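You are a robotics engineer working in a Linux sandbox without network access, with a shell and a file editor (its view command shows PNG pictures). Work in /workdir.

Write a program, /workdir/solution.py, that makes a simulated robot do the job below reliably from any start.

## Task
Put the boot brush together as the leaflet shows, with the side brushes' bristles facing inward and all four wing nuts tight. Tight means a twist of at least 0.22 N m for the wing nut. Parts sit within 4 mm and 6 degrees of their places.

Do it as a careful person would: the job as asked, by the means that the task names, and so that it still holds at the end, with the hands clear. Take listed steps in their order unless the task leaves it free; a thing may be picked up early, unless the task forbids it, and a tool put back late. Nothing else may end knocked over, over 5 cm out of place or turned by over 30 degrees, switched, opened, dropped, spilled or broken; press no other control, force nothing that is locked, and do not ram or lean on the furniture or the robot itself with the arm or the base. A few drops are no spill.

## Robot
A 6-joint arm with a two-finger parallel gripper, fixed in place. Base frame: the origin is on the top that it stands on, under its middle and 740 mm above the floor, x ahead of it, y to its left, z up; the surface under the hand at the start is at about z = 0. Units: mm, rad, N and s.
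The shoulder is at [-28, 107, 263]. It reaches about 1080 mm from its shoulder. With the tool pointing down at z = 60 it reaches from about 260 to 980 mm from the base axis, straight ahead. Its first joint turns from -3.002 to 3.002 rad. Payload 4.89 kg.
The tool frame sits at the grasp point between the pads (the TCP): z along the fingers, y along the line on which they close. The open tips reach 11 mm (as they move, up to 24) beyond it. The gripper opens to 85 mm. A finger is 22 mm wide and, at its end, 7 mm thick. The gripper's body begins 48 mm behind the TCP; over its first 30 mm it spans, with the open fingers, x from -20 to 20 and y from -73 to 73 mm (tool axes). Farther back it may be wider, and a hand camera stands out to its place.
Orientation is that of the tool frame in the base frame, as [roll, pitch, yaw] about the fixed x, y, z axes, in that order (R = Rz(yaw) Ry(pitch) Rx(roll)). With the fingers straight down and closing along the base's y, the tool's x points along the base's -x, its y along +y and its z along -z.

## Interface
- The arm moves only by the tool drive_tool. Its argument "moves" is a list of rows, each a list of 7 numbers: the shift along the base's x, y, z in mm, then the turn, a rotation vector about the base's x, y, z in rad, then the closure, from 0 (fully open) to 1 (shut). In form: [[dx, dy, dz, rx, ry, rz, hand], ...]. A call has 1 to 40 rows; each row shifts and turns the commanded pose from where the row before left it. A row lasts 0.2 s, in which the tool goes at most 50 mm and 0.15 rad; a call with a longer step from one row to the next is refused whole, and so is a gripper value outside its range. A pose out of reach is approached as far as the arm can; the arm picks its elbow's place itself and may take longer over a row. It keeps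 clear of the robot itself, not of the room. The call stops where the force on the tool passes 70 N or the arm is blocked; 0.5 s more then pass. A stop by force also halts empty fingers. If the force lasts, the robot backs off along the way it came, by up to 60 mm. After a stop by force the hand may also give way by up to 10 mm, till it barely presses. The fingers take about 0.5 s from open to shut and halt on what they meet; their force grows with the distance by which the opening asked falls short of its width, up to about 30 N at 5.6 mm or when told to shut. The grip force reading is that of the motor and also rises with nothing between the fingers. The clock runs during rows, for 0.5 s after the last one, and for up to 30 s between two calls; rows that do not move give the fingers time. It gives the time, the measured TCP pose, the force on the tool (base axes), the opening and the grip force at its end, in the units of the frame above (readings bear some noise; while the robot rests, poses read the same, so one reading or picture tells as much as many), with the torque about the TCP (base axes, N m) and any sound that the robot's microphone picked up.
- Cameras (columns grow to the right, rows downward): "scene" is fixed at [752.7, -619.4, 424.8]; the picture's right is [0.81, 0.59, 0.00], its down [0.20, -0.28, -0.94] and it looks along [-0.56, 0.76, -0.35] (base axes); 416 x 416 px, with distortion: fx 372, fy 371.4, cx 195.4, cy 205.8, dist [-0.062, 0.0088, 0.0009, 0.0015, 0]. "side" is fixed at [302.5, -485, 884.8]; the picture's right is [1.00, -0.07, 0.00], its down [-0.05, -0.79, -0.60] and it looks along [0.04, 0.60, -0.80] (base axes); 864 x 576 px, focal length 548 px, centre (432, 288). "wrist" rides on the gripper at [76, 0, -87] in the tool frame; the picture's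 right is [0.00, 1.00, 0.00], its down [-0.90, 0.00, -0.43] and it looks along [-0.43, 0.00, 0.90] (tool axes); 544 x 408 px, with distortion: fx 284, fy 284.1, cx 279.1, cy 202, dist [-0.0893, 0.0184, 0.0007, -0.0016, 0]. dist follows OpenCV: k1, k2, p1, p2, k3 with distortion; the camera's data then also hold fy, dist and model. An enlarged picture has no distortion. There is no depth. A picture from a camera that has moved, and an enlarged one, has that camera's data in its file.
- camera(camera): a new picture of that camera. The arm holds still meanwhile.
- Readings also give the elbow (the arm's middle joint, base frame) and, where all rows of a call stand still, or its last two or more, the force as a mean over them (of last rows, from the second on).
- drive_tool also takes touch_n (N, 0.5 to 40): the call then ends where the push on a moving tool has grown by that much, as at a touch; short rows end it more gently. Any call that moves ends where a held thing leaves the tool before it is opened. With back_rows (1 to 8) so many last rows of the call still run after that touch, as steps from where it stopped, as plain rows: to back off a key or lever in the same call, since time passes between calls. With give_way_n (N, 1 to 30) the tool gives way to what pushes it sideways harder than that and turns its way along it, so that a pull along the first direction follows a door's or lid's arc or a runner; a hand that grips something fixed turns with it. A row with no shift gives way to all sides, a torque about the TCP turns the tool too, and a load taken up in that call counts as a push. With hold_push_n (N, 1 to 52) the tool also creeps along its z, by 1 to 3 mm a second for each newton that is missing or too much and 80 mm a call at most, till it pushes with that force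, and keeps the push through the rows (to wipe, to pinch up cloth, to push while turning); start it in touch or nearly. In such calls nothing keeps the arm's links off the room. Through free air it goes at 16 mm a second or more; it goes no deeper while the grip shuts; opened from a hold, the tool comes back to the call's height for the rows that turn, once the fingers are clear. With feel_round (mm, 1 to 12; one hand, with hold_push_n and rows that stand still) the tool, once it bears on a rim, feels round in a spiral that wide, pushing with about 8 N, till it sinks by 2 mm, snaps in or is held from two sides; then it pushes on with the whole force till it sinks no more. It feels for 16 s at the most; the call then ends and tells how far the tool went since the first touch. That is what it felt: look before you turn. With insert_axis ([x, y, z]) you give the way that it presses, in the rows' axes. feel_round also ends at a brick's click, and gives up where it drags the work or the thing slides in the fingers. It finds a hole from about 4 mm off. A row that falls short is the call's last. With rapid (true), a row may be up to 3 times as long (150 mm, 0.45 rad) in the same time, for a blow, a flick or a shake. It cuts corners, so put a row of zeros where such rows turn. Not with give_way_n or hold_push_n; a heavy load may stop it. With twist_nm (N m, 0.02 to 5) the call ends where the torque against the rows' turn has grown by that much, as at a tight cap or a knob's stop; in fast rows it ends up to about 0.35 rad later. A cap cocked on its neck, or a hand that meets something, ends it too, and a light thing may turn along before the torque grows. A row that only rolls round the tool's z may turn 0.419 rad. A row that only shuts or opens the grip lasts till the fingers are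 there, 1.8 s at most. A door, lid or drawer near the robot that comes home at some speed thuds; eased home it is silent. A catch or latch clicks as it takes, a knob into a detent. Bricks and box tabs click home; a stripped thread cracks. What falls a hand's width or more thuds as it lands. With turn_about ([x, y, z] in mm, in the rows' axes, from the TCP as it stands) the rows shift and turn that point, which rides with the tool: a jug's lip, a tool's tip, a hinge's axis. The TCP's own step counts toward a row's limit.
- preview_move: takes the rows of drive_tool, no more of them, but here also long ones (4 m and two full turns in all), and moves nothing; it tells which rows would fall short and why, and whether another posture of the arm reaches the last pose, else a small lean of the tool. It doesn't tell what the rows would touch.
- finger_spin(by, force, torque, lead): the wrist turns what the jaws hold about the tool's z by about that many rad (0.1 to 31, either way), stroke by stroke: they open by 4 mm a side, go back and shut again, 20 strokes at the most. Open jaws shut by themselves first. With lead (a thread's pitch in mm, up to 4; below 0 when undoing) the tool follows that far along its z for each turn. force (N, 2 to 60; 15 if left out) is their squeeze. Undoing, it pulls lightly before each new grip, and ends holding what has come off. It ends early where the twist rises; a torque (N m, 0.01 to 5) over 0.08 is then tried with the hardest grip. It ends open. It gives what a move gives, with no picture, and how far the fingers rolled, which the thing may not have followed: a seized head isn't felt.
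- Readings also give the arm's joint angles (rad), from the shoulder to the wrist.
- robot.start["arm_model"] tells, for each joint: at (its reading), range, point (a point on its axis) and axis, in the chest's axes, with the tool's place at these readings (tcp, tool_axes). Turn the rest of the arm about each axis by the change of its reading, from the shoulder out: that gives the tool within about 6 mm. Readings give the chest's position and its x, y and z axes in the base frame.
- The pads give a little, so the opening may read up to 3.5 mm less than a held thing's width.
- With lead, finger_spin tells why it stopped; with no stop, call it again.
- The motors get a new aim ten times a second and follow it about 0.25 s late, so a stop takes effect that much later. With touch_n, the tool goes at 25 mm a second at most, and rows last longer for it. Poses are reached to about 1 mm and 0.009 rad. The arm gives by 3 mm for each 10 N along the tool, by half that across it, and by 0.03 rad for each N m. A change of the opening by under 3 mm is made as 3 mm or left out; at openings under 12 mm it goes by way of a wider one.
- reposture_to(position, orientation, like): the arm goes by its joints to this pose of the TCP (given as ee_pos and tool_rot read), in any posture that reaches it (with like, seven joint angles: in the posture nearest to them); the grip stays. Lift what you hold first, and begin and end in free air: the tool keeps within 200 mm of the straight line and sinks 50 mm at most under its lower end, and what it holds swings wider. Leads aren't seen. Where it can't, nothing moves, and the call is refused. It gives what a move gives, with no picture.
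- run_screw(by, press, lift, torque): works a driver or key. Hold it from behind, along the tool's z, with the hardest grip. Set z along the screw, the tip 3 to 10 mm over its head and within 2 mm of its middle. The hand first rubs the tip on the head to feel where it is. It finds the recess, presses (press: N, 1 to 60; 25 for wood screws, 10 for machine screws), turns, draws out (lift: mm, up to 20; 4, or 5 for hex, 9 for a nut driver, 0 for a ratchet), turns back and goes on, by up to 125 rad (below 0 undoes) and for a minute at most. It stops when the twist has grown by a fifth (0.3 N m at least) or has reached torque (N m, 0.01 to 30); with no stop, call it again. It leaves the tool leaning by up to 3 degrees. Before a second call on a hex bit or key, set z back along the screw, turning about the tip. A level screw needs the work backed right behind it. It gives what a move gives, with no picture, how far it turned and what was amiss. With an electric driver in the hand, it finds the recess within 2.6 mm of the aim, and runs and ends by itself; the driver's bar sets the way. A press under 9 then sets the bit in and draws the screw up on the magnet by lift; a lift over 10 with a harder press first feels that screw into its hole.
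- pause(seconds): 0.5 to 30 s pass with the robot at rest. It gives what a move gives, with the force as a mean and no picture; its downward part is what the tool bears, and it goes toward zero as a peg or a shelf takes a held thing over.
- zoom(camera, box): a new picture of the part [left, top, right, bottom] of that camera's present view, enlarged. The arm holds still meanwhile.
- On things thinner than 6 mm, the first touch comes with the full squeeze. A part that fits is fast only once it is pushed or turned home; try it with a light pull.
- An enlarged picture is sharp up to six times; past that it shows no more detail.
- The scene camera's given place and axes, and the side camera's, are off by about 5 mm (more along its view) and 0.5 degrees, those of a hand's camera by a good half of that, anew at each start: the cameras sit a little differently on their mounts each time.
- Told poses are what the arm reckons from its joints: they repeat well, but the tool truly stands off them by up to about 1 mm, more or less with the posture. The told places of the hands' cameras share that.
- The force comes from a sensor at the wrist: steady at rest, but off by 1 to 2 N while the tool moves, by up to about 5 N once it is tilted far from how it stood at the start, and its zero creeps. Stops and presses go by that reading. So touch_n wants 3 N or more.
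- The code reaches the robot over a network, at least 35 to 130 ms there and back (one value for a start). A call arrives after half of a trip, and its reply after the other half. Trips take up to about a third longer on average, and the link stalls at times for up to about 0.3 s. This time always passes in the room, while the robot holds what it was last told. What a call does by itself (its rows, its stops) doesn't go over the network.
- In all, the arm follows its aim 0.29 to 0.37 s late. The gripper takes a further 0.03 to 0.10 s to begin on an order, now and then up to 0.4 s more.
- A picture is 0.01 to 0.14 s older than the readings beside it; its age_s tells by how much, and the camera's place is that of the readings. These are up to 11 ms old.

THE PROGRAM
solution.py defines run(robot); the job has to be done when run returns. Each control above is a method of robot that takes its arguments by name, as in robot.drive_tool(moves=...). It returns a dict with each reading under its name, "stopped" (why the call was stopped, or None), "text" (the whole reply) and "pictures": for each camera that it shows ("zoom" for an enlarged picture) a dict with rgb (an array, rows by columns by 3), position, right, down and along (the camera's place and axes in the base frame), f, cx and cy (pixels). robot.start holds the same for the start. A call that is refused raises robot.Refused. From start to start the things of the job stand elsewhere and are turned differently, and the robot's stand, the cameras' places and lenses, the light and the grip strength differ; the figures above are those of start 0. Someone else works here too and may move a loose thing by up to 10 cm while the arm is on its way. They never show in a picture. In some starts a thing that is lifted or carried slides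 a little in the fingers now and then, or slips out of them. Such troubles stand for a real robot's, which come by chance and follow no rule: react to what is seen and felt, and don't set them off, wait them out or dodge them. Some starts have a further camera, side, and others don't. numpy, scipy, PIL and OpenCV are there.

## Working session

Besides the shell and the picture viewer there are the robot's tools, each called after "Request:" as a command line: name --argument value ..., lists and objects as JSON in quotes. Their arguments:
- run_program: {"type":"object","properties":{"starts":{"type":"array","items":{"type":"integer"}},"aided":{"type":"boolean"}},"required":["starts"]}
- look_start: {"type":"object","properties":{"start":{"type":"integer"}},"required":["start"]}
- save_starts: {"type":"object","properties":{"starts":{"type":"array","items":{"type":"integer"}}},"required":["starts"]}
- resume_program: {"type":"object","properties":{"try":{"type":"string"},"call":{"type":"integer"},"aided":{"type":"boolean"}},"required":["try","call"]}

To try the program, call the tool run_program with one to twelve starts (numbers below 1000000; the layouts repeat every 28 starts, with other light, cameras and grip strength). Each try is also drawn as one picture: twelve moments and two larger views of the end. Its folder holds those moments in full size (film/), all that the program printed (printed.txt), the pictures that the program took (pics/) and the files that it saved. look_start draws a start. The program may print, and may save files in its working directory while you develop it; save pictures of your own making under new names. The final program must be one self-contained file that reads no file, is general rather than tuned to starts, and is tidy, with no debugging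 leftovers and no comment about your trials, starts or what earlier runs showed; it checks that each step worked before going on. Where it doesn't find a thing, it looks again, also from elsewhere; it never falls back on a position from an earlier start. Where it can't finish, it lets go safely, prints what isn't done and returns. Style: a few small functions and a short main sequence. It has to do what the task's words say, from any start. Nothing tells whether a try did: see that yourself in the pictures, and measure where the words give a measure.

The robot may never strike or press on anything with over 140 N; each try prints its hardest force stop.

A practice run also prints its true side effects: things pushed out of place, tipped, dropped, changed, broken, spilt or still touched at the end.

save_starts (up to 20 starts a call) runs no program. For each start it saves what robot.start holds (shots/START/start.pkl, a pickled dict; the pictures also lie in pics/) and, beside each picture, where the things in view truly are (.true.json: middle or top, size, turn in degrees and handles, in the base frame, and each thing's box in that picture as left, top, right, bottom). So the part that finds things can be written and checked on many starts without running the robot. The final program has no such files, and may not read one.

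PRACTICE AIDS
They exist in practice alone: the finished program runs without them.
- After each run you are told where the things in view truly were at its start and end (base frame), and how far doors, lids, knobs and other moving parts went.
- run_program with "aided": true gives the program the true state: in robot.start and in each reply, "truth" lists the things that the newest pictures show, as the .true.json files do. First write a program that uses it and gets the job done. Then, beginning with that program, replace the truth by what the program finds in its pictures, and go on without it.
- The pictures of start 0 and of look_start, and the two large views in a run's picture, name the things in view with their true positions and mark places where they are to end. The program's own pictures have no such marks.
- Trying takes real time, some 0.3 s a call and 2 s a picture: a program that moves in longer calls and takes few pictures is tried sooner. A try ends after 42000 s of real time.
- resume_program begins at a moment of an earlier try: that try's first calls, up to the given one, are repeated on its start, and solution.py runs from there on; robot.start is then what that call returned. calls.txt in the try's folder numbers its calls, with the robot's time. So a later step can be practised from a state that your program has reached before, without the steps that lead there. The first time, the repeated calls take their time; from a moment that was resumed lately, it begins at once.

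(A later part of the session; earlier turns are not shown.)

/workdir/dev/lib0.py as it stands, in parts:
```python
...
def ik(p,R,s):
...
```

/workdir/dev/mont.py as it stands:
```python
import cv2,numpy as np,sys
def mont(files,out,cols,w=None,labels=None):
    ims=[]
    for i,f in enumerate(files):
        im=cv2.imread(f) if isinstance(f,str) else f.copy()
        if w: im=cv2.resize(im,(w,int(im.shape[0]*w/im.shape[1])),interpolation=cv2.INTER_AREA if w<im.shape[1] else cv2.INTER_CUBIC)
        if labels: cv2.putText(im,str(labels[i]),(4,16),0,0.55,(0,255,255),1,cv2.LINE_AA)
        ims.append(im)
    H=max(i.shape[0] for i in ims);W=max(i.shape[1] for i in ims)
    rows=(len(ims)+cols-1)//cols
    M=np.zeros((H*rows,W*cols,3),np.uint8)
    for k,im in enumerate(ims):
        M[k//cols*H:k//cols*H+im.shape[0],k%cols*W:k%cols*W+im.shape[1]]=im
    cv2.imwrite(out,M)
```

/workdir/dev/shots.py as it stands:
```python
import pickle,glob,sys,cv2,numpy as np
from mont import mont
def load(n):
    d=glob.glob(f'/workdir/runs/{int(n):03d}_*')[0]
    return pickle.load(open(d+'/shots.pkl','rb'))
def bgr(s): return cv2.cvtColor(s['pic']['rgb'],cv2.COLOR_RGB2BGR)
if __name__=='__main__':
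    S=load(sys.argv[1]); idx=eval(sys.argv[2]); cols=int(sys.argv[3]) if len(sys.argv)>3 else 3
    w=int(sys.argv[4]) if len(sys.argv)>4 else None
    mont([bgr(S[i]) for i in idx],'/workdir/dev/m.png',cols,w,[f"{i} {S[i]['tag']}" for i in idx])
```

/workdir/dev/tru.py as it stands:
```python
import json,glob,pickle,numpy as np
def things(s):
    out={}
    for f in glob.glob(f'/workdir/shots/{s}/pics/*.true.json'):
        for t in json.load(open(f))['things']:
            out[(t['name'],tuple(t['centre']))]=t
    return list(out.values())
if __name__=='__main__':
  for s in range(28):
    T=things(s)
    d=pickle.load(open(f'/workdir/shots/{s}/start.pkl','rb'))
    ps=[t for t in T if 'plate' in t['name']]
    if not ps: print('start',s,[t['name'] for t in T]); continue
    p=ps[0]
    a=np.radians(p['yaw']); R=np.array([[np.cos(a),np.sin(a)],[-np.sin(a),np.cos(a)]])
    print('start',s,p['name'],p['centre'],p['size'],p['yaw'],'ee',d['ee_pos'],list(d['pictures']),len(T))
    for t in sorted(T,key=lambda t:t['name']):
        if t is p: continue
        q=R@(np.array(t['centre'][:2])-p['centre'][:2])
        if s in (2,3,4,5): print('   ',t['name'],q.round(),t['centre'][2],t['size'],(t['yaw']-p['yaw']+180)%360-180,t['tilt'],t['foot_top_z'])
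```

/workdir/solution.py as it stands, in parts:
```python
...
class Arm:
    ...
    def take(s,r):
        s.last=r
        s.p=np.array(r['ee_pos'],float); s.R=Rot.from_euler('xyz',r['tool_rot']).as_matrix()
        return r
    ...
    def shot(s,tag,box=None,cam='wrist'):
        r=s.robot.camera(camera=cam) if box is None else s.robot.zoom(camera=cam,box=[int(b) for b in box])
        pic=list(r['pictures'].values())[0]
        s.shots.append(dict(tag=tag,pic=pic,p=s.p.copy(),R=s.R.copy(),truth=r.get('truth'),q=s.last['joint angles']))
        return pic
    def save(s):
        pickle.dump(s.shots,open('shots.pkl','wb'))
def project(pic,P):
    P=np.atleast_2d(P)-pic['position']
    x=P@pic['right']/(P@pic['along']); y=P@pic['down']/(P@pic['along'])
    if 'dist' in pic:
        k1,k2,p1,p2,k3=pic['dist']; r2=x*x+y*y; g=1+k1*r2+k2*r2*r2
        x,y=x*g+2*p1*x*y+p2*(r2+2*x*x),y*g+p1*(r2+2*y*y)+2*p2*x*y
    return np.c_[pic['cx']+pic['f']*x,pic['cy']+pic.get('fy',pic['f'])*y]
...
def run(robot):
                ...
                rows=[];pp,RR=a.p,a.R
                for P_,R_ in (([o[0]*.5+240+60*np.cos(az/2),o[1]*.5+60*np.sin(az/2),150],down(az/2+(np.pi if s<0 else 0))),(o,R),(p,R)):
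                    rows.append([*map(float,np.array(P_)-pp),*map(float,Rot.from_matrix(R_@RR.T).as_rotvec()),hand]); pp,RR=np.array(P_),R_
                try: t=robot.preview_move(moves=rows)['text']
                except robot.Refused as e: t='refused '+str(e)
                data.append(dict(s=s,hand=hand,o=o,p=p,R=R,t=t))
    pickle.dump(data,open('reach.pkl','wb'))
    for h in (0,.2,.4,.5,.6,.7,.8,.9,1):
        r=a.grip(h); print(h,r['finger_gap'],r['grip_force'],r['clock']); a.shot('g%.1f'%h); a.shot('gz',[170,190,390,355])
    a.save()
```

```bash
cd /workdir/dev; cat > reach.py <<'E'
from lib0 import *
import re,collections
D=pickle.load(open('../runs/006_start0/reach.pkl','rb'))
print(collections.Counter(re.sub(r'[-\d.]+','#',d['t'])[:110] for d in D).most_common())
out=[]
for d in D:
    m=re.search(r"row 3: the arm would meet the robot's body; short by ([\d.]+) mm and ([\d.]+)",d['t'])
    if m and 'row 2' not in d['t'] and 'row 1' not in d['t']:
        u=(d['o']-d['p']);u/=np.linalg.norm(u); b=d['p']+u*float(m[1]); out.append((d['s'],d['hand'],b,d['R'],1))
    elif 'every row' in d['t']: out.append((d['s'],d['hand'],d['p'],d['R'],0))
pickle.dump(out,open('bound.pkl','wb'))
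for s in (1,-1):
  L=[o for o in out if o[0]==s and o[4] and abs(o[3][2,2]+1)<1e-6]
  L.sort(key=lambda o:o[2][2])
  for _,hand,b,R,_ in L[::2]:
    q=ik(b,R,s)
    print(s,hand,b.round(),'rho',round(np.hypot(b[0]-60,b[1])),q[[0,1,3,4,6]].round(2))
E
python3 reach.py;python3 shots.py 6 '[0,4,8,12,16,9,13,15,17]'
```

```text
[("would fall short: row # (row #: the arm would meet the robot's body; short by # mm and # rad; no clear posture", 226), ('every row is in reach', 178), ("would fall short: row # (row #: the arm would meet the robot's body; short by # mm and # rad; another posture ", 20), ('would fall short: row #, # (row #: joint # at its end (# is at the shoulder); short by # mm and # rad; another', 9), ('would fall short: row # (row #: joint # at its end (# is at the shoulder); short by # mm and # rad; another po', 3), ('would fall short: row #, # (row #: joint # at its end (# is at the shoulder); short by # mm and # rad; no clea', 2), ("would fall short: row #, # (row #: the arm would meet the robot's body; short by # mm and # rad; no clear post", 1), ('would fall short: row # (row #: joint # at its end (# is at the shoulder); short by # mm and # rad; no clear p', 1)]
1 0.5 [335. -81.  20.] rho 287 [-0.77  0.4   2.77  3.18 -1.01]
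1 0 [ 92. 282.  21.] rho 284 [ 0.97  0.4   2.78  3.18 -1.38]
1 0.5 [ 246. -216.   23.] rho 285 [-1.35  0.38  2.78  3.16 -1.24]
1 0.5 [343.  37.  25.] rho 285 [-0.36  0.37  2.78  3.15  0.55]
1 0 [342.   8.  36.] rho 282 [-0.47  0.3   2.78  3.08 -2.  ]
1 0 [ 187. -252.   38.] rho 282 [-1.6   0.29  2.78  3.07 -0.07]
1 0.5 [ 284. -168.   45.] rho 280 [-1.14  0.24  2.79  3.02 -2.14]
1 0 [326.  73.  63.] rho 276 [-0.24  0.11  2.79  2.9   1.19]
1 0.5 [289. 152.  68.] rho 275 [ 0.08  0.07  2.79  2.86 -1.73]
1 0.5 [326.  65.  73.] rho 274 [-0.27  0.04  2.79  2.83  0.93]
1 0.5 [ 57. 274.  74.] rho 274 [ 1.07  0.03  2.78  2.82 -0.01]
1 0 [ 191. -238.   79.] rho 272 [-1.58 -0.    2.79  2.79 -0.12]
1 0 [183. 242.  79.] rho 271 [ 0.59 -0.    2.79  2.78 -0.9 ]
1 0 [ 16. 267.  84.] rho 270 [ 1.21 -0.04  2.78  2.75  0.73]
1 0.5 [274. 159.  98.] rho 267 [ 0.11 -0.13  2.78  2.64 -1.46]
1 0 [222. 211.  99.] rho 266 [ 0.39 -0.14  2.78  2.63 -2.17]
1 0 [123. 258. 101.] rho 266 [ 0.8  -0.16  2.78  2.62 -2.17]
1 0 [ 20. 257. 110.] rho 260 [ 1.18 -0.23  2.78  2.55 -0.12]
1 0.5 [299. -96. 119.] rho 258 [-0.93 -0.29  2.77  2.48  0.48]
1 0.5 [126. 247. 124.] rho 256 [ 0.76 -0.32  2.76  2.44 -2.18]
1 0.5 [178. 219. 130.] rho 248 [ 0.51 -0.39  2.77  2.38  0.26]
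1 0.5 [136. 252. 131.] rho 263 [ 0.74 -0.32  2.74  2.42 -0.08]
1 0.5 [ 275. -119.  132.] rho 246 [-1.08 -0.41  2.77  2.36 -1.76]
1 0 [182. 206. 138.] rho 240 [ 0.44 -0.47  2.77  2.3   0.9 ]
1 0.5 [ 265. -124.  140.] rho 239 [-1.14 -0.48  2.77  2.29  0.82]
1 0 [278.  76. 147.] rho 230 [-0.28 -0.57  2.77  2.2  -1.32]
1 0.5 [ 230. -149.  152.] rho 226 [-1.35 -0.62  2.77  2.15 -2.29]
1 0 [117. 284. 155.] rho 290 [ 0.89 -0.3   2.64  2.34 -0.75]
1 0.5 [267. -66. 160.] rho 217 [-0.97 -0.7   2.77  2.06  0.9 ]
1 0 [233. 119. 163.] rho 210 [-0.09 -0.76  2.77  2.   -0.63]
1 0 [261.  -8. 169.] rho 201 [-0.77 -0.85  2.77  1.92 -2.14]
1 0.5 [272.  83. 177.] rho 228 [-0.26 -0.68  2.71  2.03 -0.17]
1 0.5 [221. 133. 185.] rho 208 [-0.01 -0.82  2.72  1.89 -1.42]
1 0.5 [  1. 328. 188.] rho 333 [ 1.34 -0.24  2.49  2.25  0.93]
1 0.5 [244. -93. 190.] rho 207 [-1.17 -0.85  2.71  1.86 -1.11]
1 0 [174. 163. 193.] rho 199 [ 0.22 -0.91  2.71  1.8  -0.91]
1 0 [ 42. 322. 193.] rho 323 [ 1.2  -0.29  2.5   2.22  1.33]
1 0 [208. 258. 206.] rho 297 [ 0.58 -0.41  2.53  2.12  1.27]
1 0 [158. 317. 211.] rho 332 [ 0.86 -0.29  2.45  2.16 -1.28]
1 0 [ 25. 345. 216.] rho 347 [ 1.27 -0.25  2.41  2.15 -0.69]
-1 0 [249.  30.  29.] rho 191 [-0.62  0.39  2.56 -0.19  0.04]
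-1 0 [ 189. -281.   39.] rho 309 [-1.59  0.51  2.18 -0.45  1.13]
-1 0 [109. 181.  47.] rho 188 [ 0.51  0.31  2.57 -0.26 -1.42]
-1 0 [173. 152.  55.] rho 190 [ 0.15  0.28  2.56 -0.3  -0.06]
-1 0 [ 25. 200.  66.] rho 203 [ 1.02  0.26  2.51 -0.37 -1.65]
-1 0.5 [243. -18.  76.] rho 184 [-0.92  0.18  2.57 -0.39  0.54]
-1 0 [239. -41.  82.] rho 184 [-1.04  0.16  2.57 -0.42  0.91]
-1 0 [145. 178.  87.] rho 197 [ 0.38  0.17  2.52 -0.45  1.12]
-1 0 [ 135. -258.   94.] rho 268 [-1.81  0.3   2.29 -0.55  0.43]
-1 0.5 [ 184. -224.   99.] rho 256 [-1.61  0.26  2.32 -0.56 -0.07]
-1 0 [228.  77. 104.] rho 185 [-0.38  0.08  2.55 -0.52 -1.85]
-1 0.5 [ 178. -217.  108.] rho 248 [-1.64  0.22  2.34 -0.58 -0.5 ]
-1 0 [ 30. 186. 118.] rho 189 [ 0.94  0.04  2.52 -0.58  1.09]
-1 0.5 [ 210. -120.  133.] rho 192 [-1.45  0.    2.49 -0.64 -1.9 ]
-1 0 [ 19. 190. 147.] rho 195 [ 1.02 -0.03  2.47 -0.7   0.44]
-1 0 [ 82. 197. 155.] rho 198 [ 0.72 -0.04  2.45 -0.74  1.04]
-1 0.5 [253. -54. 160.] rho 201 [-1.   -0.04  2.43 -0.75  1.22]
-1 0 [255.   4. 172.] rho 195 [-0.74 -0.1   2.43 -0.8  -0.88]
-1 0.5 [ 58. 195. 176.] rho 195 [ 0.82 -0.11  2.43 -0.82 -0.31]
-1 0 [ 225. -104.  176.] rho 196 [-1.32 -0.1   2.43 -0.82  0.33]
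-1 0.5 [104. 198. 188.] rho 203 [ 0.63 -0.1   2.39 -0.86 -1.85]
-1 0.5 [166. 157. 209.] rho 190 [ 0.19 -0.2   2.39 -0.95 -0.83]
-1 0.5 [ 205. -122.  211.] rho 189 [-1.48 -0.2   2.39 -0.95  0.48]
```

View /workdir/dev/m.png

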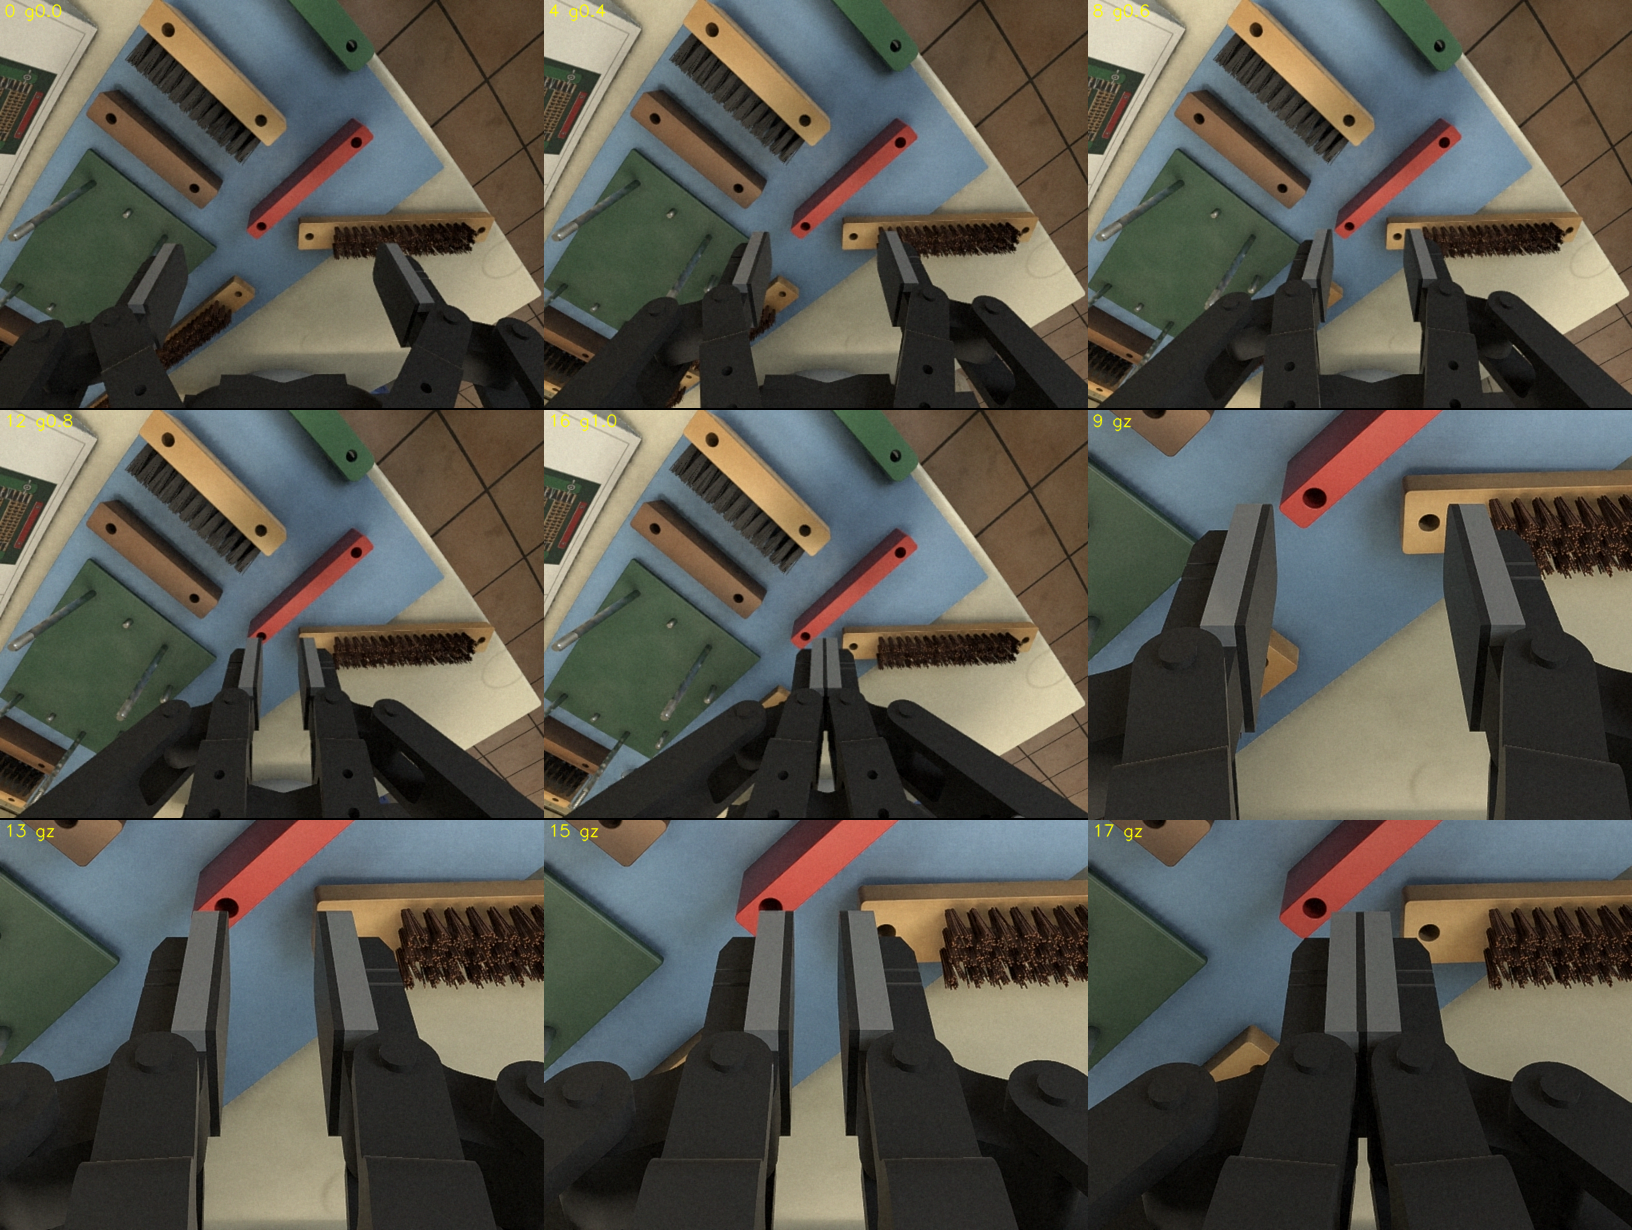

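```bash
cd /workdir/dev; python3 - <<'E'
from tru import *
for s in range(28):
    T=things(s)
    so=[t for t in T if t['name']=='sole brush'][0]
    a=np.radians(so['yaw']); ex=np.array([np.cos(a),np.sin(a)]); ey=np.array([-np.sin(a),np.cos(a)])
    c=np.array(so['centre'][:2])+148*ey
    L=lambda t:(int((np.array(t['centre'][:2])-c)@ex),int((np.array(t['centre'][:2])-c)@ey))
    lf=[(L(t),int(t['yaw']-so['yaw'])) for t in T if 'leaf' in t['name']]
    print(s,lf,'nuts',[(L(t),t['tilt'],[int(v) for v in t['foot_top_z']]) for t in T if t['name']=='wing nut' and (t['tilt'] or t['foot_top_z'][0]!=9)])
E
cat > lib1.py <<'E'
import numpy as np, cv2, pickle, json
from scipy.spatial.transform import Rotation as Rot
PI=np.pi
def frame(x=0.,y=0.,z=0.,yaw=0.,pitch=0.,roll=0.):
    T=np.eye(4); T[:3,:3]=Rot.from_euler('xyz',[roll,pitch,yaw]).as_matrix(); T[:3,3]=x,y,z
    return T
inv=np.linalg.inv
DOWN=frame(pitch=PI)
def apply(T,P): return np.asarray(P,float)@T[:3,:3].T+T[:3,3]
def rotvec(R): return Rot.from_matrix(R[:3,:3]).as_rotvec()
def joints(T,s):
    z=T[:3,2]; W=T[:3,3]-242*z-[60,0,263]
    q1=np.arctan2(W[1],W[0])-np.arcsin(min(1,134/np.hypot(W[0],W[1])))
    rad=np.array([np.cos(q1),np.sin(q1),0]); L=np.array([-rad[1],rad[0],0])
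    a=s*np.cross(L,z); a/=np.linalg.norm(a)
    W2=W+100*a; r,h=W2@rad,W2[2]; d=np.clip(np.hypot(r,h),40,816.9)
    q4=np.arccos((d*d-425**2-392**2)/(2*425*392))
    q2=np.arctan2(r,h)-np.arccos((425**2+d*d-392**2)/(2*425*d))
    q5=(q2+q4-np.arctan2(a[2],-a@rad)+1.4)%(2*PI)-1.4
    return np.array([q1,q2,0,q4,q5,s*np.arccos(z@L),np.arctan2(np.cross(a,T[:3,0])@z,a@T[:3,0])])
def blend(A,B,t):
    T=np.eye(4); T[:3,:3]=Rot.from_rotvec(t*rotvec(B@inv(A))).as_matrix()@A[:3,:3]; T[:3,3]=A[:3,3]+t*(B-A)[:3,3]
    return T
def line(A,B,step=40,turn=.13):
    n=int(max(np.linalg.norm((B-A)[:3,3])/step,np.linalg.norm(rotvec(B@inv(A)))/turn))+1
    return [blend(A,B,k/n) for k in range(1,n+1)]
def arc(A,B,s):
    qa,qb=joints(A,s),joints(B,s); spin=qb[0]-qa[0]-qb[6]+qa[6]
    pol=lambda T:np.array([np.arctan2(T[1,3],T[0,3]-60),np.hypot(T[1,3],T[0,3]-60),T[2,3]])
    a,b=pol(A),pol(B); rest=frame(yaw=-spin)@B
    n=int(max(np.linalg.norm((b-a)*[max(a[1],b[1]),1,1])/40,(abs(spin)+np.linalg.norm(rotvec(rest@inv(A))))/.13))+1
    out=[]
    for k in range(1,n+1):
        T=frame(yaw=spin*k/n)@blend(A,rest,k/n); az,rho,z=a+(b-a)*k/n
        T[:3,3]=60+rho*np.cos(az),rho*np.sin(az),z; out.append(T)
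    return out
class Arm:
    def __init__(s,robot):
        s.robot=robot; s.closure=0.0; s.take(robot.start); s.aim=s.pose; s.shots=[]
    def take(s,r):
        s.last=r; roll,pitch,yaw=r['tool_rot']
        s.pose=frame(*r['ee_pos'],yaw,pitch,roll); s.side=1 if r['joint angles'][5]>0 else -1
        return r
    def rows(s,path):
        return [[*map(float,(B-A)[:3,3]),*map(float,rotvec(B@inv(A))),s.closure] for A,B in zip([s.aim]+path,path)]
    def follow(s,path,**kw):
        for i in range(0,len(path),40):
            r=s.take(s.robot.drive_tool(moves=s.rows(path[i:i+40]),**kw))
            if r['stopped'] or 'out of reach' in r['text']:
                s.aim=s.pose; return False
            s.aim=path[i:i+40][-1]
        return True
    def to(s,T,step=40,**kw): return s.follow(line(s.aim,T,step),**kw)
    def swing(s,T): return s.follow(arc(s.aim,T,s.side))
    def grip(s,gap):
        s.closure=float(np.clip(1-gap/85,0,1)); s.follow([s.aim]); return s.last['finger_gap']
    def flip(s,T):
        s.take(s.robot.reposture_to(position=T[:3,3].tolist(),orientation=Rot.from_matrix(T[:3,:3]).as_euler('xyz').tolist(),like=joints(T,-s.side).tolist())); s.aim=T
    def shot(s,tag,box=None,cam='wrist'):
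        r=s.robot.camera(camera=cam) if box is None else s.robot.zoom(camera=cam,box=[int(b) for b in box])
        pic=list(r['pictures'].values())[0]
        s.shots.append(dict(tag=tag,pic=pic,pose=s.pose.copy(),truth=r.get('truth'),q=s.last['joint angles'],gap=s.last['finger_gap']))
        return pic
    def save(s):
        pickle.dump(s.shots,open('shots.pkl','wb'))
def project(pic,P):
    P=np.atleast_2d(P)-pic['position']
    x=P@pic['right']/(P@pic['along']); y=P@pic['down']/(P@pic['along'])
    if 'dist' in pic:
        k1,k2,p1,p2,k3=pic['dist']; r2=x*x+y*y; g=1+k1*r2+k2*r2*r2
        x,y=x*g+2*p1*x*y+p2*(r2+2*x*x),y*g+p1*(r2+2*y*y)+2*p2*x*y
    return np.c_[pic['cx']+pic['f']*x,pic['cy']+pic.get('fy',pic['f'])*y]
def box_at(pic,P,zoom):
    u,v=project(pic,P)[0]; H,W=pic['rgb'].shape[:2]
    w,h=W/zoom/2,H/zoom/2
    u=np.clip(u,w,W-w); v=np.clip(v,h,H-h)
    return [u-w,v-h,u+w,v+h]
E
cat > e4.py <<'E'
def run(robot):
    a=Arm(robot); T0=robot.start['truth']
    so=[t for t in T0 if t['name']=='sole brush'][0]
    P=frame(*so['centre'][:2],0,np.radians(so['yaw']))@frame(0,148,0)
    def go(T,tag=''):
        ok=a.swing(T)
        if not ok: print('short',tag,T[:3,3].round(),a.last['text'].split('\n')[-4][:150])
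        return ok
    a.to(frame(z=380-a.aim[2,3])@a.aim)
    go(frame(400,80,460,0,.3)@DOWN); a.shot('over')
    for x,y in ((-270,-130),(-270,50),(0,50),(0,-130),(270,-130),(270,50)):
        go(P@frame(x,y+80,300,PI/2,.2)@DOWN,'survey'); a.shot('survey')
    for h,x,y,z in ((0,40,0,260),(PI/2,0,30,240),(PI,-40,0,260)):
        go(P@frame(x,y,z,h)@DOWN,'cal'); pic=a.shot('cal')
    a.flip(frame(380,0,215,PI/2)@DOWN) if go(frame(380,0,260,PI/2)@DOWN) else 0
    for h,x,y,z in ((0,0,15,200),(-PI/2,0,-10,200),(PI,0,15,200)):
        T=P@frame(x,y,z,h)@DOWN
        if abs(joints(T,-1)[6])>3: continue
        go(T,'cal2'); pic=a.shot('cal2')
        for sx,sy in ((105,-33),(105,63),(-105,-33),(-105,63)):
            u,v=project(pic,apply(P,[sx,sy,126]))[0]
            if 10<u<534 and 10<v<240: a.shot('stud',box_at(pic,apply(P,[sx,sy,126]),5))
    for sx,sy in ((105,-33),(-105,63)):
        go(P@frame(sx,sy-50,175,-PI/2)@DOWN,'studtop'); pic=a.shot('studtop'); a.shot('stud',box_at(pic,apply(P,[sx,sy,126]),5))
    for t in sorted(T0,key=lambda t:np.arctan2(t['centre'][1],t['centre'][0]-60)):
        c=np.array(t['centre']); az=np.arctan2(c[1],c[0]-60)
        if t['name']=='wing nut':
            for k,d in enumerate((-.7,.7)):
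                T=frame(*c[:2],150,az+PI+d)@frame(20)@DOWN
                if k==0: go(frame(z=30)@T,'nut')
                go(T,'nut'); pic=a.shot('nutw'); a.shot('nut',box_at(pic,c,5))
            a.to(frame(z=30)@a.aim)
        elif 'plate' not in t['name'] and 'leaf' not in t['name'] and 'shirt' not in t['name']:
            h=np.radians(t['yaw'])+(PI/2 if t['size'][1]>t['size'][0] else 0)
            if np.cos(h-az)>0: h+=PI
            for d in (-45,45):
                go(frame(*c[:2],175,h)@frame(30,d)@DOWN,t['name']); a.shot(t['name'])
    a.save()
E
cat lib1.py e4.py > ../solution.py
```

```text
0 [((21, 233), 1)] nuts []
1 [((0, 234), -2)] nuts [((-297, -93), 90, [9, 26]), ((-337, -216), 90, [-4, 21])]
2 [] nuts [((-314, -106), 90, [9, 26])]
3 [((24, 238), 1)] nuts [((-357, -104), 90, [9, 26])]
4 [((0, 229), 0)] nuts [((-321, -96), 90, [9, 26]), ((-341, 128), 90, [-6, 23]), ((-199, -92), 90, [9, 26])]
5 [] nuts [((-346, -75), 90, [9, 26]), ((-297, -226), 90, [0, 17]), ((-393, -65), 82, [0, 20]), ((-179, -99), 90, [9, 26])]
6 [((0, 230), 0)] nuts [((-376, -104), 90, [9, 26]), ((-316, -75), 90, [9, 26]), ((-246, -113), 90, [9, 26])]
7 [((89, 236), -2)] nuts [((-374, -91), 90, [9, 26]), ((-316, -77), 90, [9, 26]), ((-173, -75), 90, [9, 26])]
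8 [] nuts [((-351, -68), 90, [9, 26]), ((-327, -233), 90, [0, 17]), ((-246, -76), 90, [9, 26]), ((-173, -60), 90, [9, 26])]
9 [] nuts [((-205, -74), 90, [9, 26])]
10 [((0, 229), 0)] nuts [((-356, -77), 90, [9, 26]), ((-288, -99), 90, [9, 26])]
11 [] nuts [((-337, -215), 90, [-6, 23]), ((-336, -68), 90, [9, 26])]
12 [] nuts [((-345, -213), 90, [0, 17]), ((-325, -102), 90, [9, 26]), ((-168, -86), 90, [9, 26])]
13 [] nuts [((-232, -87), 90, [9, 26])]
14 [] nuts [((-393, -83), 90, [-6, 23]), ((-236, -111), 90, [9, 26])]
15 [((0, 229), 0)] nuts [((-354, -117), 90, [9, 26]), ((-173, -109), 90, [9, 26])]
16 [] nuts [((-280, -92), 90, [9, 26]), ((-297, -230), 90, [0, 17])]
17 [((26, 233), 1)] nuts [((-364, -75), 90, [9, 26]), ((-329, -217), 90, [0, 17]), ((-287, -61), 90, [9, 26]), ((-172, -90), 90, [9, 26])]
18 [((3, 232), 1)] nuts [((-332, -73), 90, [9, 26])]
19 [((9, 230), 1)] nuts []
20 [((0, 229), 0)] nuts [((-305, -230), 90, [0, 17]), ((-365, -79), 90, [9, 26])]
21 [((14, 231), -1)] nuts [((-194, -104), 90, [9, 26])]
22 [((0, 229), 0)] nuts [((-298, -208), 90, [0, 17]), ((-394, -163), 90, [-6, 23]), ((-357, -100), 90, [9, 26])]
23 [((129, 243), -3)] nuts [((-345, -77), 90, [9, 26]), ((-255, -77), 90, [9, 26])]
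24 [((0, 229), 0)] nuts [((-340, -204), 90, [-6, 23]), ((-384, -133), 90, [9, 26]), ((-171, -82), 90, [9, 26])]
25 [] nuts [((-274, 3), 90, [9, 26]), ((-296, -87), 90, [9, 26])]
26 [((-31, 235), 1)] nuts [((-321, -106), 90, [9, 26]), ((-318, -220), 90, [-6, 23])]
27 [((0, 229), 0)] nuts [((-378, -94), 90, [9, 26]), ((-320, -102), 90, [9, 26]), ((-257, -95), 90, [9, 26])]
```

Request:
run_program --starts '[1,6,16,19,24]' --aided true

```text
start 1: the program ran to its end; ended at 133 s after 111 calls; force stops 0; side effects: none; picture: runs/007_start1/film.png
truly, at the start (base frame, mm): mud scraper bar middle [395.0, -34.0, 29.0], turned -26.0 degrees; sole brush middle [224.0, 125.0, 28.0], turned -45.0 degrees; sole brush middle [41.0, 288.0, 28.0], turned -45.0 degrees; sole brush middle [347.0, -114.0, 23.0], turned -53.0 degrees; spacer rail middle [216.0, 385.0, 24.0], turned -45.0 degrees; side brush middle [163.0, 459.0, 32.0], turned 144.0 degrees; top bar middle [103.0, 498.0, 15.0], turned -45.0 degrees; spacer rail middle [484.0, 117.0, 24.0], turned -45.0 degrees; side brush middle [582.0, 93.0, 32.0], turned 129.0 degrees; top bar middle [665.0, 25.0, 15.0], turned -47.0 degrees; wing nut middle [52.0, 374.0, 18.0], turned 143.0 degrees; wing nut middle [-63.0, 315.0, 8.0], turned -146.0 degrees; wing nut middle [92.0, 339.0, 19.0], turned 45.0 degrees; wing nut middle [131.0, 300.0, 19.0], turned 45.0 degrees; boot brush leaflet middle [494.0, 396.0, 133.0], turned -47.0 degrees; boot brush plate middle [329.0, 230.0, 67.0], turned -45.0 degrees
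truly, at the end (base frame, mm): mud scraper bar middle [395.0, -34.0, 29.0], turned -26.0 degrees; sole brush middle [224.0, 125.0, 28.0], turned -45.0 degrees; sole brush middle [41.0, 288.0, 28.0], turned -45.0 degrees; sole brush middle [347.0, -114.0, 23.0], turned -53.0 degrees; spacer rail middle [216.0, 385.0, 24.0], turned -45.0 degrees; side brush middle [163.0, 459.0, 32.0], turned 144.0 degrees; top bar middle [103.0, 498.0, 15.0], turned -45.0 degrees; spacer rail middle [484.0, 117.0, 24.0], turned -45.0 degrees; side brush middle [582.0, 93.0, 32.0], turned 129.0 degrees; top bar middle [665.0, 25.0, 15.0], turned -47.0 degrees; wing nut middle [52.0, 374.0, 18.0], turned 143.0 degrees; wing nut middle [-63.0, 315.0, 8.0], turned -146.0 degrees; wing nut middle [92.0, 339.0, 19.0], turned 45.0 degrees; wing nut middle [131.0, 300.0, 19.0], turned 45.0 degrees; blue work board middle [301.0, 201.0, 5.0], turned -45.0 degrees; boot brush plate middle [329.0, 230.0, 67.0], turned -45.0 degrees
short top bar [674. -28. 175.] out of reach, approached as far as the arm can: row 2 (row 2: joint 4 at its end (1 is at the shoulder); short by 31.0 mm and 0.0 rad)
short sole brush [171. 114. 175.] out of reach, approached as far as the arm can: row 3 (row 3: the arm would meet the robot's body; short by 30.0 mm and 0.0 rad)

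start 6: the program ran to its end; ended at 125 s after 111 calls; force stops 0; side effects: none; picture: runs/007_start6/film.png
truly, at the start (base frame, mm): mud scraper bar middle [239.0, -393.0, 29.0], turned 88.0 degrees; sole brush middle [247.0, -70.0, 28.0], turned -90.0 degrees; sole brush middle [233.0, 175.0, 28.0], turned -90.0 degrees; sole brush middle [152.0, -311.0, 24.0], turned -67.0 degrees; spacer rail middle [425.0, 120.0, 24.0], turned -90.0 degrees; side brush middle [425.0, 200.0, 32.0], turned -90.0 degrees; top bar middle [425.0, 280.0, 15.0], turned -90.0 degrees; spacer rail middle [425.0, -260.0, 24.0], turned -90.0 degrees; side brush middle [520.0, -328.0, 31.0], turned 84.0 degrees; top bar middle [458.0, -428.0, 15.0], turned -99.0 degrees; wing nut middle [290.0, 306.0, 18.0], turned 122.0 degrees; wing nut middle [319.0, 246.0, 18.0], turned 175.0 degrees; wing nut middle [281.0, 176.0, 18.0], turned -87.0 degrees; wing nut middle [305.0, 120.0, 19.0], turned 0.0 degrees; boot brush leaflet middle [625.0, -70.0, 133.0], turned -90.0 degrees; boot brush plate middle [395.0, -70.0, 67.0], turned -90.0 degrees
truly, at the end (base frame, mm): mud scraper bar middle [239.0, -393.0, 29.0], turned 88.0 degrees; sole brush middle [247.0, -70.0, 28.0], turned -90.0 degrees; sole brush middle [233.0, 175.0, 28.0], turned -90.0 degrees; sole brush middle [152.0, -311.0, 24.0], turned -67.0 degrees; spacer rail middle [425.0, 120.0, 24.0], turned -90.0 degrees; side brush middle [425.0, 200.0, 32.0], turned -90.0 degrees; top bar middle [425.0, 280.0, 15.0], turned -90.0 degrees; spacer rail middle [425.0, -260.0, 24.0], turned -90.0 degrees; side brush middle [520.0, -328.0, 31.0], turned 84.0 degrees; top bar middle [458.0, -428.0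, 15.0], turned -99.0 degrees; wing nut middle [290.0, 306.0, 18.0], turned 122.0 degrees; wing nut middle [319.0, 246.0, 18.0], turned 175.0 degrees; wing nut middle [281.0, 176.0, 18.0], turned -87.0 degrees; wing nut middle [305.0, 120.0, 19.0], turned 0.0 degrees; blue work board middle [355.0, -70.0, 5.0], turned -90.0 degrees; boot brush plate middle [395.0, -70.0, 67.0], turned -90.0 degrees
short top bar [ 421. -468.  175.] out of reach, approached as far as the arm can: row 3 (row 3: joint 4 at its end (1 is at the shoulder); short by 30.0 mm and 0.0 rad)
short sole brush [202. -40. 175.] out of reach, approached as far as the arm can: row 2 (row 2: the arm would meet the robot's body; short by 15.0 mm and 0.0 rad)
short sole brush [188. 145. 175.] out of reach, approached as far as the arm can: row 4 (row 4: the arm would meet the robot's body; short by 13.0 mm and 0.017 rad)

start 16: the program ran to its end; ended at 137 s after 115 calls; force stops 0; side effects: none; picture: runs/007_start16/film.png
truly, at the start (base frame, mm): mud scraper bar middle [295.0, -179.0, 20.0], turned 97.0 degrees; sole brush middle [224.0, 125.0, 28.0], turned -45.0 degrees; sole brush middle [41.0, 288.0, 28.0], turned -45.0 degrees; sole brush middle [387.0, -58.0, 28.0], turned -45.0 degrees; spacer rail middle [216.0, 385.0, 24.0], turned -45.0 degrees; side brush middle [159.0, 442.0, 32.0], turned -45.0 degrees; top bar middle [103.0, 499.0, 15.0], turned -45.0 degrees; spacer rail middle [484.0, 117.0, 24.0], turned -45.0 degrees; side brush middle [485.0, 4.0, 32.0], turned -64.0 degrees; top bar middle [598.0, 4.0, 15.0], turned -45.0 degrees; wing nut middle [65.0, 363.0, 18.0], turned -117.0 degrees; wing nut middle [-45.0, 277.0, 9.0], turned -33.0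 degrees; wing nut middle [92.0, 339.0, 19.0], turned 45.0 degrees; wing nut middle [131.0, 301.0, 19.0], turned 45.0 degrees; boot brush plate middle [329.0, 230.0, 67.0], turned -45.0 degrees; blue work board middle [301.0, 202.0, 5.0], turned -45.0 degrees
truly, at the end (base frame, mm): mud scraper bar middle [295.0, -179.0, 20.0], turned 97.0 degrees; sole brush middle [224.0, 125.0, 28.0], turned -45.0 degrees; sole brush middle [41.0, 288.0, 28.0], turned -45.0 degrees; sole brush middle [387.0, -58.0, 28.0], turned -45.0 degrees; spacer rail middle [216.0, 385.0, 24.0], turned -45.0 degrees; side brush middle [159.0, 442.0, 32.0], turned -45.0 degrees; top bar middle [103.0, 499.0, 15.0], turned -45.0 degrees; spacer rail middle [484.0, 117.0, 24.0], turned -45.0 degrees; side brush middle [485.0, 4.0, 32.0], turned -64.0 degrees; top bar middle [598.0, 4.0, 15.0], turned -45.0 degrees; wing nut middle [65.0, 363.0, 18.0], turned -117.0 degrees; wing nut middle [-45.0, 277.0, 9.0], turned -33.0 degrees; wing nut middle [92.0, 339.0, 19.0], turned 45.0 degrees; wing nut middle [131.0, 301.0, 19.0], turned 45.0 degrees; green bottle cap middle [-65.0, 267.0, -178.0], turned -45.0 degrees; blue bottle cap middle [-7.0, 325.0, -178.0], turned -45.0 degrees
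short sole brush [171. 114. 175.] out of reach, approached as far as the arm can: row 3 (row 3: the arm would meet the robot's body; short by 29.0 mm and 0.0 rad)

start 19: the program ran to its end; ended at 131 s after 111 calls; force stops 0; side effects: none; picture: runs/007_start19/film.png
truly, at the start (base frame, mm): mud scraper bar middle [293.0, -195.0, 20.0], turned -55.0 degrees; sole brush middle [224.0, 125.0, 28.0], turned -45.0 degrees; sole brush middle [41.0, 288.0, 28.0], turned -45.0 degrees; sole brush middle [426.0, -70.0, 28.0], turned 126.0 degrees; spacer rail middle [216.0, 385.0, 24.0], turned -45.0 degrees; side brush middle [159.0, 442.0, 32.0], turned -45.0 degrees; top bar middle [103.0, 498.0, 15.0], turned -45.0 degrees; spacer rail middle [484.0, 117.0, 24.0], turned -45.0 degrees; side brush middle [541.0, 60.0, 32.0], turned 135.0 degrees; top bar middle [640.0, 57.0, 15.0], turned 125.0 degrees; wing nut middle [14.0, 417.0, 19.0], turned 45.0 degrees; wing nut middle [53.0, 378.0, 19.0], turned 45.0 degrees; wing nut middle [92.0, 339.0, 19.0], turned 45.0 degrees; wing nut middle [131.0, 300.0, 19.0], turned 45.0 degrees; boot brush leaflet middle [498.0, 386.0, 133.0], turned -44.0 degrees; boot brush plate middle [329.0, 230.0, 67.0], turned -45.0 degrees
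truly, at the end (base frame, mm): mud scraper bar middle [293.0, -195.0, 20.0], turned -55.0 degrees; sole brush middle [224.0, 125.0, 28.0], turned -45.0 degrees; sole brush middle [41.0, 288.0, 28.0], turned -45.0 degrees; sole brush middle [426.0, -70.0, 28.0], turned 126.0 degrees; spacer rail middle [216.0, 385.0, 24.0], turned -45.0 degrees; side brush middle [159.0, 442.0, 32.0], turned -45.0 degrees; top bar middle [103.0, 498.0, 15.0], turned -45.0 degrees; spacer rail middle [484.0, 117.0, 24.0], turned -45.0 degrees; side brush middle [541.0, 60.0, 32.0], turned 135.0 degrees; top bar middle [640.0, 57.0, 15.0], turned 125.0 degrees; wing nut middle [14.0, 417.0, 19.0], turned 45.0 degrees; wing nut middle [53.0, 378.0, 19.0], turned 45.0 degrees; wing nut middle [92.0, 339.0, 19.0], turned 45.0 degrees; wing nut middle [131.0, 300.0, 19.0], turned 45.0 degrees; blue work board middle [301.0, 201.0, 5.0], turned -45.0 degrees; boot brush plate middle [329.0, 230.0, 67.0], turned -45.0 degrees
short top bar [641.   3. 175.] out of reach, approached as far as the arm can: row 3 (row 3: joint 4 at its end (1 is at the shoulder); short by 11.0 mm and 0.017 rad)
short sole brush [171. 114. 175.] out of reach, approached as far as the arm can: row 3 (row 3: the arm would meet the robot's body; short by 29.0 mm and 0.0 rad)

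start 24: the program ran to its end; ended at 123 s after 111 calls; force stops 0; side effects: none; picture: runs/007_start24/film.png
truly, at the start (base frame, mm): mud scraper bar middle [491.0, -60.0, 29.0], turned -45.0 degrees; sole brush middle [260.0, 90.0, 28.0], turned -45.0 degrees; sole brush middle [76.0, 253.0, 28.0], turned -45.0 degrees; sole brush middle [416.0, -158.0, 26.0], turned 1.0 degrees; spacer rail middle [251.0, 350.0, 24.0], turned -45.0 degrees; side brush middle [231.0, 430.0, 32.0], turned 141.0 degrees; top bar middle [138.0, 463.0, 15.0], turned -45.0 degrees; spacer rail middle [520.0, 81.0, 24.0], turned -45.0 degrees; side brush middle [576.0, 24.0, 32.0], turned 135.0 degrees; top bar middle [687.0, 22.0, 15.0], turned -32.0 degrees; wing nut middle [-21.0, 291.0, 8.0], turned 126.0 degrees; wing nut middle [88.0, 343.0, 19.0], turned 45.0 degrees; wing nut middle [-2.0, 372.0, 18.0], turned -138.0 degrees; wing nut middle [185.0, 257.0, 18.0], turned -70.0 degrees; boot brush leaflet middle [527.0, 357.0, 133.0], turned -45.0 degrees; boot brush plate middle [364.0, 194.0, 67.0], turned -45.0 degrees
truly, at the end (base frame, mm): mud scraper bar middle [491.0, -60.0, 29.0], turned -45.0 degrees; sole brush middle [260.0, 90.0, 28.0], turned -45.0 degrees; sole brush middle [76.0, 253.0, 28.0], turned -45.0 degrees; sole brush middle [416.0, -158.0, 26.0], turned 1.0 degrees; spacer rail middle [251.0, 350.0, 24.0], turned -45.0 degrees; side brush middle [231.0, 430.0, 32.0], turned 141.0 degrees; top bar middle [138.0, 463.0, 15.0], turned -45.0 degrees; spacer rail middle [520.0, 81.0, 24.0], turned -45.0 degrees; side brush middle [576.0, 24.0, 32.0], turned 135.0 degrees; top bar middle [687.0, 22.0, 15.0], turned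 -32.0 degrees; wing nut middle [-21.0, 291.0, 8.0], turned 126.0 degrees; wing nut middle [88.0, 343.0, 19.0], turned 45.0 degrees; wing nut middle [-2.0, 372.0, 18.0], turned -138.0 degrees; wing nut middle [185.0, 257.0, 18.0], turned -70.0 degrees; blue work board middle [336.0, 166.0, 5.0], turned -45.0 degrees; boot brush plate middle [364.0, 194.0, 67.0], turned -45.0 degrees
short top bar [709. -27. 175.] out of reach, approached as far as the arm can: row 1 (row 1: joint 4 at its end (1 is at the shoulder); short by 31.0 mm and 0.0 rad)
short sole brush [207.  79. 175.] out of reach, approached as far as the arm can: row 3 (row 3: the arm would meet the robot's body; short by 26.0 mm and 0.0 rad)
short sole brush [ 65. 200. 175.] out of reach, approached as far as the arm can: row 4 (row 4: the arm would meet the robot's body; short by 5.0 mm and 0.0 rad)
```

```bash
cd /workdir/dev; cat > shots.py <<'E'
import pickle,glob,sys,cv2,numpy as np
from mont import mont
def load(n,s=None):
    d=sorted(glob.glob(f'/workdir/runs/{int(n):03d}_start{s if s is not None else "*"}'))[0]
    return pickle.load(open(d+'/shots.pkl','rb'))
def bgr(s): return cv2.cvtColor(s['pic']['rgb'],cv2.COLOR_RGB2BGR)
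E
python3 - <<'E'
from shots import *
ims=[];lab=[]
for s in (1,6,16,24,19):
    S=load(7,s)
    N=[x for x in S if x['tag']=='nut']
    if s==19: N=N[:4]
    ims+=[bgr(x) for x in N]; lab+=[s]*len(N)
mont(ims,'m1.png',6,300,lab)
ims=[];lab=[]
for s in (1,6,16,24,19):
    S=load(7,s)
    N=[x for x in S if x['tag']=='stud']; N=N[:2]+N[-2:]
    ims+=[bgr(x) for x in [S[0],S[2]]+N]; lab+=[s]*6
mont(ims,'m2.png',6,300,lab)
E
```

```text
(no output)
```

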